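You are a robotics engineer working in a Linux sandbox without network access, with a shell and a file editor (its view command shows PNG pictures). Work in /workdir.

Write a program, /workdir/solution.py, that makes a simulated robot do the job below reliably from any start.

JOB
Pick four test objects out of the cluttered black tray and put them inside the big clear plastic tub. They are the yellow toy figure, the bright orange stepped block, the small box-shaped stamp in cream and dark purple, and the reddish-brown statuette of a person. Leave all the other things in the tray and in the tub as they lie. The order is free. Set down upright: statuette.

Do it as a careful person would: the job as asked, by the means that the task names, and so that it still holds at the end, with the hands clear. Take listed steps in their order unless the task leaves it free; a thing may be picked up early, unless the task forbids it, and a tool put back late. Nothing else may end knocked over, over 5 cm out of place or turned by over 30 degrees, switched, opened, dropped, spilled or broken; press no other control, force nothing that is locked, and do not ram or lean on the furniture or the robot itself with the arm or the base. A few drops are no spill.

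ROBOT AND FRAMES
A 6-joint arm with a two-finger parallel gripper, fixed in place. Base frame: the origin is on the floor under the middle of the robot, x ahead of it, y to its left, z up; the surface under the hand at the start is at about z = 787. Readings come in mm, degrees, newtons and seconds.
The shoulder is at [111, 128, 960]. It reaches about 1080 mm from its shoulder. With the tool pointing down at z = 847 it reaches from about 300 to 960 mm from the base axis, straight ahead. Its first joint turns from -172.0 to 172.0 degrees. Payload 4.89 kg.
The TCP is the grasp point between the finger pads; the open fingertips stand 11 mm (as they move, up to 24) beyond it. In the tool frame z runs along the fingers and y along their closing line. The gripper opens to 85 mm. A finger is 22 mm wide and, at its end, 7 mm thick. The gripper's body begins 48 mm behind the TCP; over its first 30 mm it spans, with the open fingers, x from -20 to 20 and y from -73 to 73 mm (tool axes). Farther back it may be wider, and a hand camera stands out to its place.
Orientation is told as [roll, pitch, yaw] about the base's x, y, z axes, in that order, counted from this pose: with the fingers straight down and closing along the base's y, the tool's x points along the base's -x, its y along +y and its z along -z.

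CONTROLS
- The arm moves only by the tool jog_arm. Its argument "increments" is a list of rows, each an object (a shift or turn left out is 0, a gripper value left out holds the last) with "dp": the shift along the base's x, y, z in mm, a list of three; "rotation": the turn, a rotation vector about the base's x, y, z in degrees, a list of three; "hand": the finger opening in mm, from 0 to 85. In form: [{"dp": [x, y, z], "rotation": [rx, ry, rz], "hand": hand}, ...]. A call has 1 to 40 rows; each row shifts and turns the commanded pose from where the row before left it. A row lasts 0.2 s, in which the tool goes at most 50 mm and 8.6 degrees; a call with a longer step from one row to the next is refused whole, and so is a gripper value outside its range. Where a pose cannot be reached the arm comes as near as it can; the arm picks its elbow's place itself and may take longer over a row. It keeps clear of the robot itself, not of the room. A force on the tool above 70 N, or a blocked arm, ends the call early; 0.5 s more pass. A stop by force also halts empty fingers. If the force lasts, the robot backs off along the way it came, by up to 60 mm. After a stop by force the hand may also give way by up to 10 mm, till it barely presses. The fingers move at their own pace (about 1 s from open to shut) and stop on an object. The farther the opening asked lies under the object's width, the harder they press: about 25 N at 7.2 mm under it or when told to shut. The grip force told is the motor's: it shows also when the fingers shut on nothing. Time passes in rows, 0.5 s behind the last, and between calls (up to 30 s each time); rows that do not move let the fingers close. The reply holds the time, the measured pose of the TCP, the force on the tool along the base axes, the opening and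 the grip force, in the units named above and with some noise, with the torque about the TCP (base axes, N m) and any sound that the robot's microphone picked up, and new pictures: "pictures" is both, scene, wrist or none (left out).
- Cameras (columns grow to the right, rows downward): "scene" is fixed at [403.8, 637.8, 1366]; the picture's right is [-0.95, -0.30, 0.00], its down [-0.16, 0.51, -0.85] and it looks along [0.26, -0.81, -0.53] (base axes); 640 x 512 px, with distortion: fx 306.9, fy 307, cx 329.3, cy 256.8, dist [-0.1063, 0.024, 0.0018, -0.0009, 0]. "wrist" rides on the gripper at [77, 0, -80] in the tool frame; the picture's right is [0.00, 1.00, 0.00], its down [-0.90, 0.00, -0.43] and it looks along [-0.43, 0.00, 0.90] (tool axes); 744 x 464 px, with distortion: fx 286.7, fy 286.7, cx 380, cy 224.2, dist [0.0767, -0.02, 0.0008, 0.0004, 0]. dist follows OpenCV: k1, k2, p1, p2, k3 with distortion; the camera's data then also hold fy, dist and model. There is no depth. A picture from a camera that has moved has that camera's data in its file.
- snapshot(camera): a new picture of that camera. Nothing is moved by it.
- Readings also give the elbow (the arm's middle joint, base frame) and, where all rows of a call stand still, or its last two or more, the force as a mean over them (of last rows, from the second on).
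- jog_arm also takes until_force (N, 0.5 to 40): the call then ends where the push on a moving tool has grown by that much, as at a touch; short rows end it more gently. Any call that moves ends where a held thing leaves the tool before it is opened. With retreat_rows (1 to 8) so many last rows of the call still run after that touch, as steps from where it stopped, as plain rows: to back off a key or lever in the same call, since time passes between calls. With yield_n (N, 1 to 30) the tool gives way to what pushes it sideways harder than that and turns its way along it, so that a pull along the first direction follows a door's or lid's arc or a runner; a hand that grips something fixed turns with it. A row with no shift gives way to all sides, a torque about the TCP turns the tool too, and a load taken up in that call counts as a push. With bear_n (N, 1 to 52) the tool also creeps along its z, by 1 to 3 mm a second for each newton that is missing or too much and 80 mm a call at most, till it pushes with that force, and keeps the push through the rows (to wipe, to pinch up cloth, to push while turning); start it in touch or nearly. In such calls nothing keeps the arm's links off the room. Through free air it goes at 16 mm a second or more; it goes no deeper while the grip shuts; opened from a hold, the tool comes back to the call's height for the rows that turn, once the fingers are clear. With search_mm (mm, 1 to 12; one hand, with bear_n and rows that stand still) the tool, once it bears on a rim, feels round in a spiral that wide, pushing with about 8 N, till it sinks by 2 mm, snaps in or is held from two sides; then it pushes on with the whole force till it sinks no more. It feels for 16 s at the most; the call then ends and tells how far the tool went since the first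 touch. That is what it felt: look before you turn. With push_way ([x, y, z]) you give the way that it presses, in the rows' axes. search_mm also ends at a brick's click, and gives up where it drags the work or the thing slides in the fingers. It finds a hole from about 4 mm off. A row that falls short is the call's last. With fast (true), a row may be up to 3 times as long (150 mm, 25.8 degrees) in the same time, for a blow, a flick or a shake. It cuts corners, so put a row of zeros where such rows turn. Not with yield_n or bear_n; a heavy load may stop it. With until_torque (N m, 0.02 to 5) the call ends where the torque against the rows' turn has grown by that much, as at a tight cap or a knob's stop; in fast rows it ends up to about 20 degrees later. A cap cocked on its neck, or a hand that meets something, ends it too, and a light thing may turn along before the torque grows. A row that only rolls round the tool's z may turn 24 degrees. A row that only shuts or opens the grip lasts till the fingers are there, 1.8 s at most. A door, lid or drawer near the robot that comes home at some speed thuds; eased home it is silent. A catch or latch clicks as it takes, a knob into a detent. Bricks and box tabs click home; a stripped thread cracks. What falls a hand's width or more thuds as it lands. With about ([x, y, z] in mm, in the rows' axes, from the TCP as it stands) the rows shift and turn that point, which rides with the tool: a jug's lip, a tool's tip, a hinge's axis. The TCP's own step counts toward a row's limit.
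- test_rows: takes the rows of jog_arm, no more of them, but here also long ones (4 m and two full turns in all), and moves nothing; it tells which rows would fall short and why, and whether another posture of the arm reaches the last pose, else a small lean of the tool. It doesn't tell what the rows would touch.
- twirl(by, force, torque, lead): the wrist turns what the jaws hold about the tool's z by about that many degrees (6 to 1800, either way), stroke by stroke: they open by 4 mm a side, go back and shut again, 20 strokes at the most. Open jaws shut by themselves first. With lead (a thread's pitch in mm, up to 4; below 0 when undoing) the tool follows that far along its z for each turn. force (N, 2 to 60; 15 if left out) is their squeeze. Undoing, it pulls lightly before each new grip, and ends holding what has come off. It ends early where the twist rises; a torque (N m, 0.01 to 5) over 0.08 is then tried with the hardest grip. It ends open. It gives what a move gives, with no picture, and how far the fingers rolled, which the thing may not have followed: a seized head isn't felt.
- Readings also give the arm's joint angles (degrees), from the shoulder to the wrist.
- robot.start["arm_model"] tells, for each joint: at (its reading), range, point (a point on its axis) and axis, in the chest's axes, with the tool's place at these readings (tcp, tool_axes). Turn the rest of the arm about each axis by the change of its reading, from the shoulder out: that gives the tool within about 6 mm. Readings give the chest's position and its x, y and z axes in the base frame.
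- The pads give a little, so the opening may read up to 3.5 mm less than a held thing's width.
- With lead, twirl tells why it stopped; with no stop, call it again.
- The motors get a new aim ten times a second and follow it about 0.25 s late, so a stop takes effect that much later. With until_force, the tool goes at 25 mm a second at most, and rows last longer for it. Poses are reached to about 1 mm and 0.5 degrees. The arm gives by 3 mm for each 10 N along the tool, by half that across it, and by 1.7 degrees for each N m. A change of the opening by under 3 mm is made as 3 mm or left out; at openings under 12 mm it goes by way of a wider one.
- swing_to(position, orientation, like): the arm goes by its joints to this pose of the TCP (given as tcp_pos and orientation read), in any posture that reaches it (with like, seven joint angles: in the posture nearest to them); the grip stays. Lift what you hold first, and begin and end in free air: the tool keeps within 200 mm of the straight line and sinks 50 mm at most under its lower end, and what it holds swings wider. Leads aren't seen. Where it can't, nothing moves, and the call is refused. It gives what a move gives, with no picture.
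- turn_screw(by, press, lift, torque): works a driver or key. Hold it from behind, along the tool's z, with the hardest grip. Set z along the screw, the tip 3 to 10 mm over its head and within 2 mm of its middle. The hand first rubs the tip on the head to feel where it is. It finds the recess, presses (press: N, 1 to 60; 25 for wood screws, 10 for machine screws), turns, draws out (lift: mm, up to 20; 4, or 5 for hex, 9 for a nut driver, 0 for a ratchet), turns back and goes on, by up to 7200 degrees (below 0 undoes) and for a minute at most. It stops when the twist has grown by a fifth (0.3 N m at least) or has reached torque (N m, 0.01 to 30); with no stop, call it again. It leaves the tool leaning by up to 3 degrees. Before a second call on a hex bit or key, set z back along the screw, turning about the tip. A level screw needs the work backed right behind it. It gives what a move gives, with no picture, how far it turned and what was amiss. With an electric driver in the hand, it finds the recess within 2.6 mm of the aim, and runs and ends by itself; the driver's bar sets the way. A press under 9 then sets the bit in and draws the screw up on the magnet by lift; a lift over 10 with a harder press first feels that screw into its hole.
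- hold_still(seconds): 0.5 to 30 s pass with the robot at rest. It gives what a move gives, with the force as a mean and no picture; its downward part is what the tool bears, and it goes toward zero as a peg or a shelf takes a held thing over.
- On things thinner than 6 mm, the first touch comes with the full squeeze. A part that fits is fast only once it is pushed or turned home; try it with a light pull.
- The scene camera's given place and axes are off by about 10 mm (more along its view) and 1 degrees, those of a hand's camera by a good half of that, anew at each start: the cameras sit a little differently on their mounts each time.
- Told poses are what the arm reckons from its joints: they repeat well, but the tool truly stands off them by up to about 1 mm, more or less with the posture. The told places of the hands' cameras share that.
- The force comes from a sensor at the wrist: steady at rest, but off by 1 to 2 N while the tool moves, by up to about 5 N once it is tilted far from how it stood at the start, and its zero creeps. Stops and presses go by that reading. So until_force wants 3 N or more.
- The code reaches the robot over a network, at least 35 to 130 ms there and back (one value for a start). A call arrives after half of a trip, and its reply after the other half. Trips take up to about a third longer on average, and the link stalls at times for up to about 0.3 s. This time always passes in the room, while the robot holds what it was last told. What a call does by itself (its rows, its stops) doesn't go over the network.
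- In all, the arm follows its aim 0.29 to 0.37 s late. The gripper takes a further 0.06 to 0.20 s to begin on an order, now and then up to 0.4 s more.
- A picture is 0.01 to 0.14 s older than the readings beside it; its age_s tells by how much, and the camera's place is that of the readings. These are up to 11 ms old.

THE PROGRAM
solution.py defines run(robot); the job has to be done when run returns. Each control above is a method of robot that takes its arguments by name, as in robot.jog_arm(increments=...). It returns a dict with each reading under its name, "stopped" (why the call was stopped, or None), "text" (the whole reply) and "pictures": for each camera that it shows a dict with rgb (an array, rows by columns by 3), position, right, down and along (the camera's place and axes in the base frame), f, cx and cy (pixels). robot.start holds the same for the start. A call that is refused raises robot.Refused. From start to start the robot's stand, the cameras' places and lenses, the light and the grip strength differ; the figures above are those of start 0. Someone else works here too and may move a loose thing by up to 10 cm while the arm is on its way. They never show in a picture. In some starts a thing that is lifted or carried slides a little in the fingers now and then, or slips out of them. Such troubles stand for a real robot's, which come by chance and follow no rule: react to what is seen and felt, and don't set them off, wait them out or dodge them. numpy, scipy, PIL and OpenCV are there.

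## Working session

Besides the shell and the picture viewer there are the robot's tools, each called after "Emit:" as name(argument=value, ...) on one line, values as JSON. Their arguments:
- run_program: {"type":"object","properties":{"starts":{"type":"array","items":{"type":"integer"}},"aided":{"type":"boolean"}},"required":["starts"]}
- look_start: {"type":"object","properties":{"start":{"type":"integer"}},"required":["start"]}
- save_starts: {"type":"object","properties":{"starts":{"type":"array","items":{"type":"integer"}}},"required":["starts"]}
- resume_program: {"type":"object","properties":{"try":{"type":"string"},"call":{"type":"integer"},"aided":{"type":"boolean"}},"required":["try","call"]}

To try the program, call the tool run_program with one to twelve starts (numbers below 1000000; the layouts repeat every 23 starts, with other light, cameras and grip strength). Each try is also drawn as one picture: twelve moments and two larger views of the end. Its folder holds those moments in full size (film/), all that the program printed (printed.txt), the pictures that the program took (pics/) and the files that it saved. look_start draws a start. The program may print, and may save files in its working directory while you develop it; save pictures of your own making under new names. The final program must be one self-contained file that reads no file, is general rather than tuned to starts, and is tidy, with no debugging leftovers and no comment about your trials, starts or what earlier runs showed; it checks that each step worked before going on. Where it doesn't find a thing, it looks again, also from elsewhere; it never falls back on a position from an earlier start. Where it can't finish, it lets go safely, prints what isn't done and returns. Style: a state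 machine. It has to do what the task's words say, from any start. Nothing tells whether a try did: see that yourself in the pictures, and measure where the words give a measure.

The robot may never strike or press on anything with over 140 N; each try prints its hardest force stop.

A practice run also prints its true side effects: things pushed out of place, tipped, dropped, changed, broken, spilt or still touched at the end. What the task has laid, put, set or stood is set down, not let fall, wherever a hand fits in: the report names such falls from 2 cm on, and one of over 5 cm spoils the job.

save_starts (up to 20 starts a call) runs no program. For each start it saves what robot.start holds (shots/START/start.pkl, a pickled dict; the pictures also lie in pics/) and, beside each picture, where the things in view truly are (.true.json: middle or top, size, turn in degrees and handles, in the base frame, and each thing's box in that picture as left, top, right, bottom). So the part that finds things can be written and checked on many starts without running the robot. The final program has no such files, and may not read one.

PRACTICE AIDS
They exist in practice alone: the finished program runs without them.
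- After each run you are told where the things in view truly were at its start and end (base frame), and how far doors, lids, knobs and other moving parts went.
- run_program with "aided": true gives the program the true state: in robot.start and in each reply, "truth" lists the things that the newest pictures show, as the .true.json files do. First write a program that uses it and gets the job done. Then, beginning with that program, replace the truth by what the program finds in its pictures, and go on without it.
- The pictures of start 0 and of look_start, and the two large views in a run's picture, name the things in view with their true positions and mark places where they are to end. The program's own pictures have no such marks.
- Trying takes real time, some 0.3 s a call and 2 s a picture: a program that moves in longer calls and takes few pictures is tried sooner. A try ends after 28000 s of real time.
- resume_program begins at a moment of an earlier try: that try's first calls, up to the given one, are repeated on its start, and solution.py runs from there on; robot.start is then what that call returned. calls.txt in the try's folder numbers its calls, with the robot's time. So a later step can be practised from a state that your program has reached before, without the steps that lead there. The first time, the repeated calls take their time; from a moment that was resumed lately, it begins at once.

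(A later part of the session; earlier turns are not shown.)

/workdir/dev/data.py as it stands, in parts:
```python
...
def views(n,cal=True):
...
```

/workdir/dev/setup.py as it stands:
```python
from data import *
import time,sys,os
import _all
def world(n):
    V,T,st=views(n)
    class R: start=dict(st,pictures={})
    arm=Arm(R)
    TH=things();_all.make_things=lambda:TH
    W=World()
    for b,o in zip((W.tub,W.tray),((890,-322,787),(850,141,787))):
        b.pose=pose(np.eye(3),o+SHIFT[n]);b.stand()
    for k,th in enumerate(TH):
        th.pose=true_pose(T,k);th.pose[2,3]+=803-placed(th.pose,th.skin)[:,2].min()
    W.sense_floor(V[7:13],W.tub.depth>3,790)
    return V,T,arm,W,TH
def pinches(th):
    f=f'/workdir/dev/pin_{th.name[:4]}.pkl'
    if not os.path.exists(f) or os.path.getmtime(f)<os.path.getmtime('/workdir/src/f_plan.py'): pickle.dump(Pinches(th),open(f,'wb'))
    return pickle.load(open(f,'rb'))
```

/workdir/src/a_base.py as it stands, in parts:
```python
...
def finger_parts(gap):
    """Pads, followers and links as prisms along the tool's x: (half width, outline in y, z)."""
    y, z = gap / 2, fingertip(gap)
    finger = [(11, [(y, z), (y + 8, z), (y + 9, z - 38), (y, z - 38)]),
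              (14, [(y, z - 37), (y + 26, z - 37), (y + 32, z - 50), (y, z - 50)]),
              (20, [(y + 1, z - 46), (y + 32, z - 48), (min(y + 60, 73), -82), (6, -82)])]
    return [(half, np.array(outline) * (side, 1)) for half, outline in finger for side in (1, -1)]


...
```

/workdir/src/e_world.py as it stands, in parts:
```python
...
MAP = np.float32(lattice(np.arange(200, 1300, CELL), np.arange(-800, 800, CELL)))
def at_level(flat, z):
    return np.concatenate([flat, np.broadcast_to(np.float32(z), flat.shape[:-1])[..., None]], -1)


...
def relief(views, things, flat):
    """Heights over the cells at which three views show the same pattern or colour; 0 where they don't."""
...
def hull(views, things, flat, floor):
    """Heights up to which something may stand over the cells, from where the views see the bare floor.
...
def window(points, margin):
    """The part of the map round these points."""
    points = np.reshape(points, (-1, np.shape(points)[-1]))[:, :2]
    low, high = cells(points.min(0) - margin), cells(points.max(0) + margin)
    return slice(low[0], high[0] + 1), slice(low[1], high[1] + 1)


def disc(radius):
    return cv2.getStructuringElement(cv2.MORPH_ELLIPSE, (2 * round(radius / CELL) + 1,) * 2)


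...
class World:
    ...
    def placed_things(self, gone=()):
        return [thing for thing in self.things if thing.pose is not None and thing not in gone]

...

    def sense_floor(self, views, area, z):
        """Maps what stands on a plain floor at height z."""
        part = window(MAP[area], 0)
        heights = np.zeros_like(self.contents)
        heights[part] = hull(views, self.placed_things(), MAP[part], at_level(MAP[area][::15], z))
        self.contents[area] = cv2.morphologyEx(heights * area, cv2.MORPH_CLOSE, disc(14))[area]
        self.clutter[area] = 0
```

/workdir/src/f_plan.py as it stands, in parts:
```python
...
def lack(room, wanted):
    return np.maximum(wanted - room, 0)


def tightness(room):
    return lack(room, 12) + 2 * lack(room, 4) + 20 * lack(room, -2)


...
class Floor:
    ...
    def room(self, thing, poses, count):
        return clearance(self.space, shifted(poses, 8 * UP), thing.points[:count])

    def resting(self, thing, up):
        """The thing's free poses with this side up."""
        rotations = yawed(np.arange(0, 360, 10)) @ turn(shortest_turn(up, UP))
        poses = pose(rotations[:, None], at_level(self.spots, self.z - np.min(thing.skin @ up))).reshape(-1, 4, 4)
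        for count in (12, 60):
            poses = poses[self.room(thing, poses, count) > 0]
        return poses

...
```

View /workdir/dev/t.png

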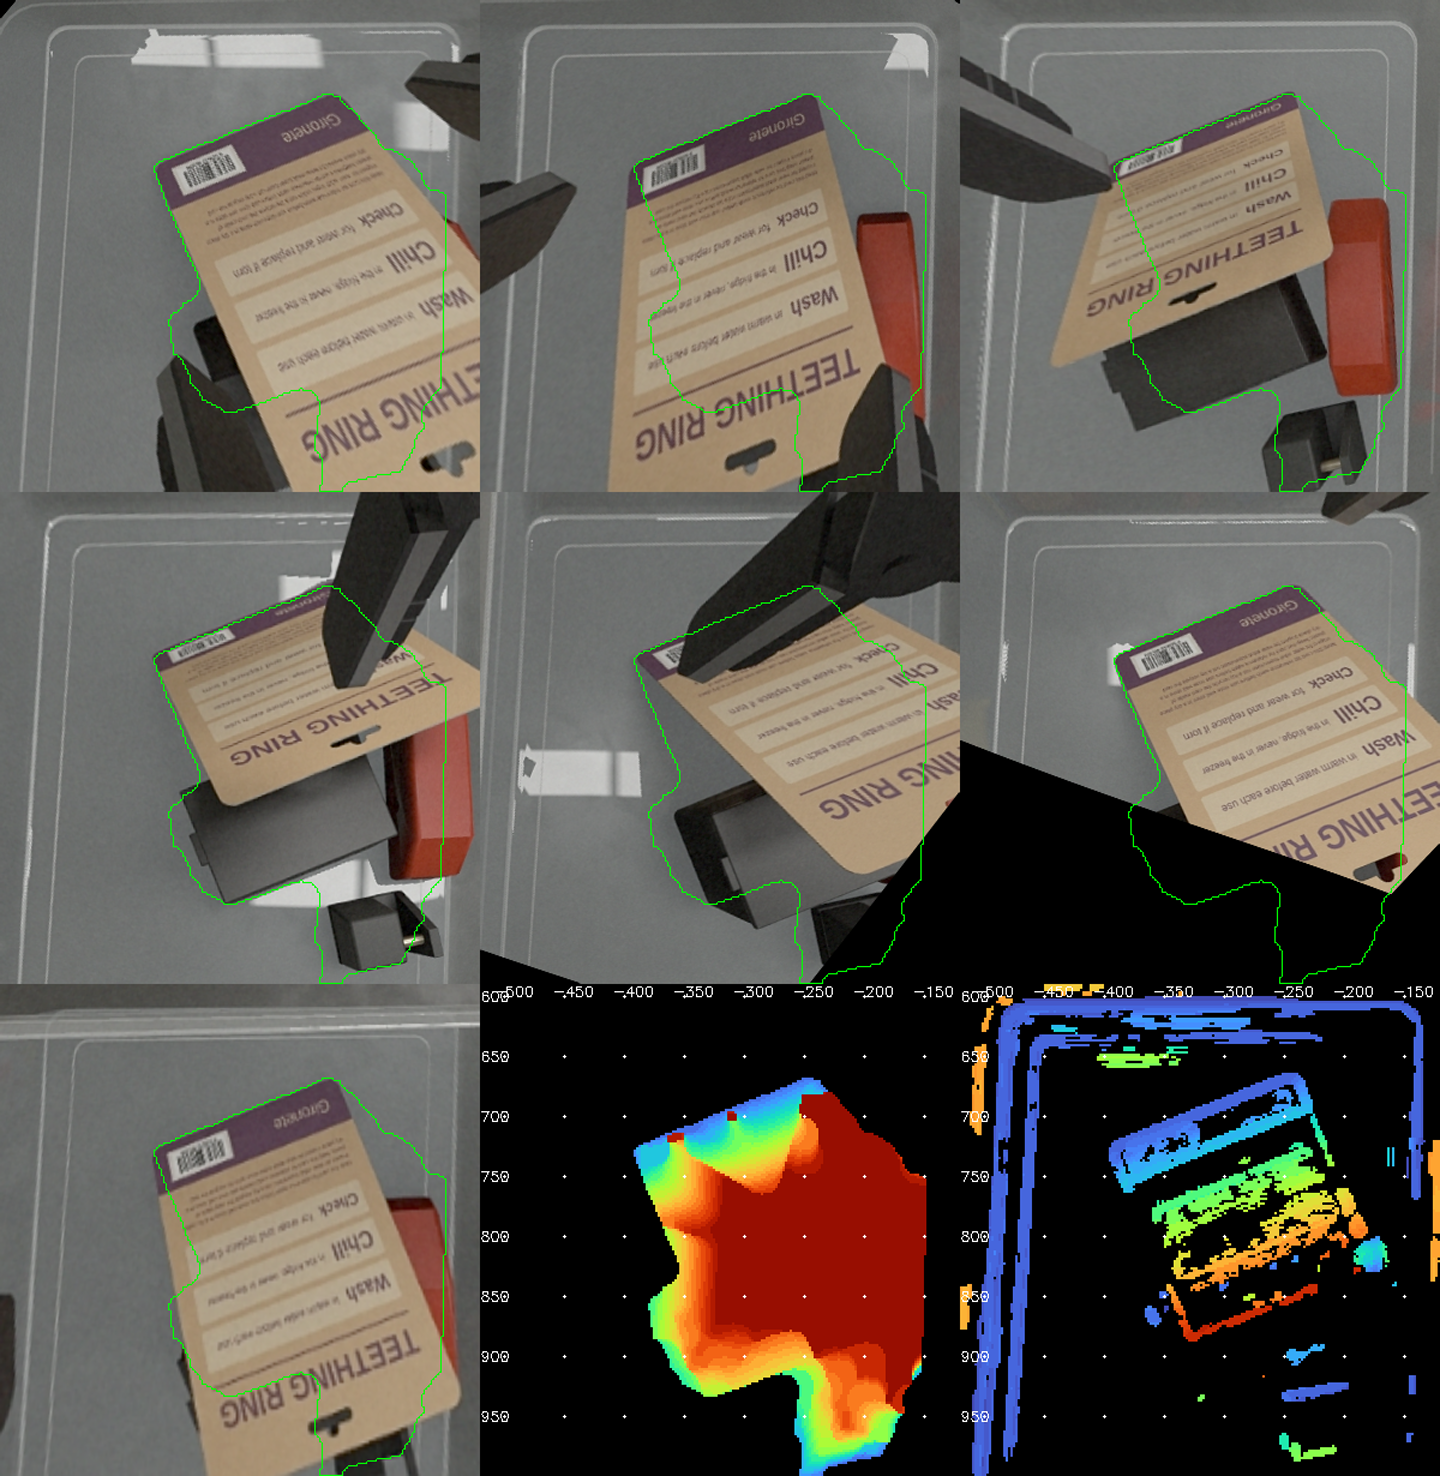

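```bash
cd /workdir; python - <<'E'
p='src/e_world.py';s=open(p).read()
a=s.index("    def sense_floor")
s=s[:a]+'''    def sense_floor(self, views, area, z):
        """Maps what stands on a plain floor at height z."""
        part, things = window(MAP[area], 0), self.placed_things()
        heights = np.zeros_like(self.contents)
        heights[part] = hull(views, things, MAP[part], at_level(MAP[area][::15], z))
        heights = cv2.morphologyEx(heights * area, cv2.MORPH_CLOSE, disc(10))
        if heights.any():
            part = window(MAP[heights > 0], 10)
            surface = relief(views[:6], things, MAP[part])
            surface = cv2.dilate(cv2.morphologyEx(np.float32(surface), cv2.MORPH_CLOSE, disc(12)), disc(4))
            broad = cv2.morphologyEx(np.uint8(surface > 0), cv2.MORPH_OPEN, disc(24)) > 0
            heights[part][broad] = np.minimum(heights[part], surface + 5)[broad]
        self.contents[area], self.clutter[area] = heights[area], 0
'''
open(p,'w').write(s)
p='src/a_base.py';s=open(p).read()
s=s.replace("(20, [(y + 1, z - 46), (y + 32, z - 48), (min(y + 60, 73), -82), (6, -82)])]","(20, [(y + 1, z - 46), (y + 32, z - 48), (64 + gap / 10, -66 - gap / 4), (6, -82)])]")
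open(p,'w').write(s)
p='src/f_plan.py';s=open(p).read()
s=s.replace("return lack(room, 12) + 2 * lack(room, 4) + 20 * lack(room, -2)","return 0.6 * lack(room, 11) + 1.5 * lack(room, 3) + 10 * lack(room, -3)")
s=s.replace("poses = poses[self.room(thing, poses, count) > 0]","poses = poses[self.room(thing, poses, count) > -2]")
open(p,'w').write(s)
E
cd dev; python tp1.py 15 9 4 0
```

```text
15 grasps 2.8
 ped block 27 22 [706.  55. 863.   1.  15.  -4.] 33 [ 668. -314.  850.   12.    9.  -52.] [11.] [11.] [150, 107, 150, 150] 5.5 8.0
 oy figure 11 -8 [698. 136. 823.   0.  -0.  -3.] 70 [ 683. -423.  810.    0.   -0.   -2.] [7.] [-1.] [96, 150, 150] 3.2 5.8
 ple stamp 3 -1 [701.   3. 847.   0.   2.  -1.] 60 [ 825. -446.  835.    0.    0.  -96.] [13.] [9.] [81, 150] 1.2 1.7
 statuette 31 22 [891. 299. 872.  30.   0. -90.] 29 [1006. -310.  859.   -4.  -30. -188.] [13.] [26.] [123] 0.9 1.6
9 grasps 2.3
 ped block 27 18 [756.  55. 863.   1.  15.  -4.] 33 [ 716. -308.  850.   11.   10.  -48.] [5.] [13.] [150, 84, 150, 150] 4.1 9.6
 oy figure 11 6 [748. 136. 823.   0.  -0.  -3.] 70 [ 744. -416.  810.    0.    0. -139.] [7.] [11.] [78, 150, 150] 1.8 4.2
 ple stamp -1 -6 [753.   3. 851.   0.  17.  -1.] 60 [ 861. -420.  838.  -15.   -0.   91.] [11.] [11.] [68, 93] 1.0 1.4
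 statuette 29 9 [954. 294. 874.   0. -30.   0.] 29 [ 700. -173.  861.   25.   17.  125.] [5.] [1.] [36] 0.6 1.9
4 grasps 3.0
 ped block 27 21 [706.   5. 863.   1.  15.  -4.] 33 [ 878. -480.  850.   -6.  -14. -206.] [16.] [11.] [150, 88, 150, 150] 5.6 8.2
 oy figure 11 -2 [698.  87. 823.   0.  -0.  -3.] 70 [ 680. -460.  810.    0.    0. -133.] [-1.] [3.] [64, 150, 150] 3.2 4.8
 ple stamp 3 0 [701. -47. 847.   0.   2.  -1.] 60 [ 785. -496.  835.    0.    0.  -95.] [11.] [11.] [76, 124] 1.1 1.0
 statuette 32 21 [891. 250. 869.  15.   0. -90.] 30 [ 660. -241.  856.    2.  -15. -173.] [6.] [7.] [62] 0.8 1.8
0 grasps 1.8
 ped block 27 21 [756.  55. 863.   1.  15.  -4.] 33 [ 834. -425.  850.  -15.    1.   85.] [11.] [40.] [150, 95, 150, 150] 3.7 8.8
 oy figure 11 2 [748. 137. 823.   0.  -0.  -3.] 70 [ 746. -417.  810.    0.    0. -141.] [7.] [11.] [56, 131, 150] 1.9 3.3
 ple stamp 3 -9 [751.   3. 847.   0.   2.  -1.] 60 [ 701. -335.  835.    0.    0. -180.] [1.] [9.] [50, 100] 0.7 1.7
 statuette 29 20 [954. 294. 874.   0. -30.   0.] 29 [ 914. -419.  861.   -2.  -30.   -4.] [11.] [11.] [70] 0.7 2.4
```

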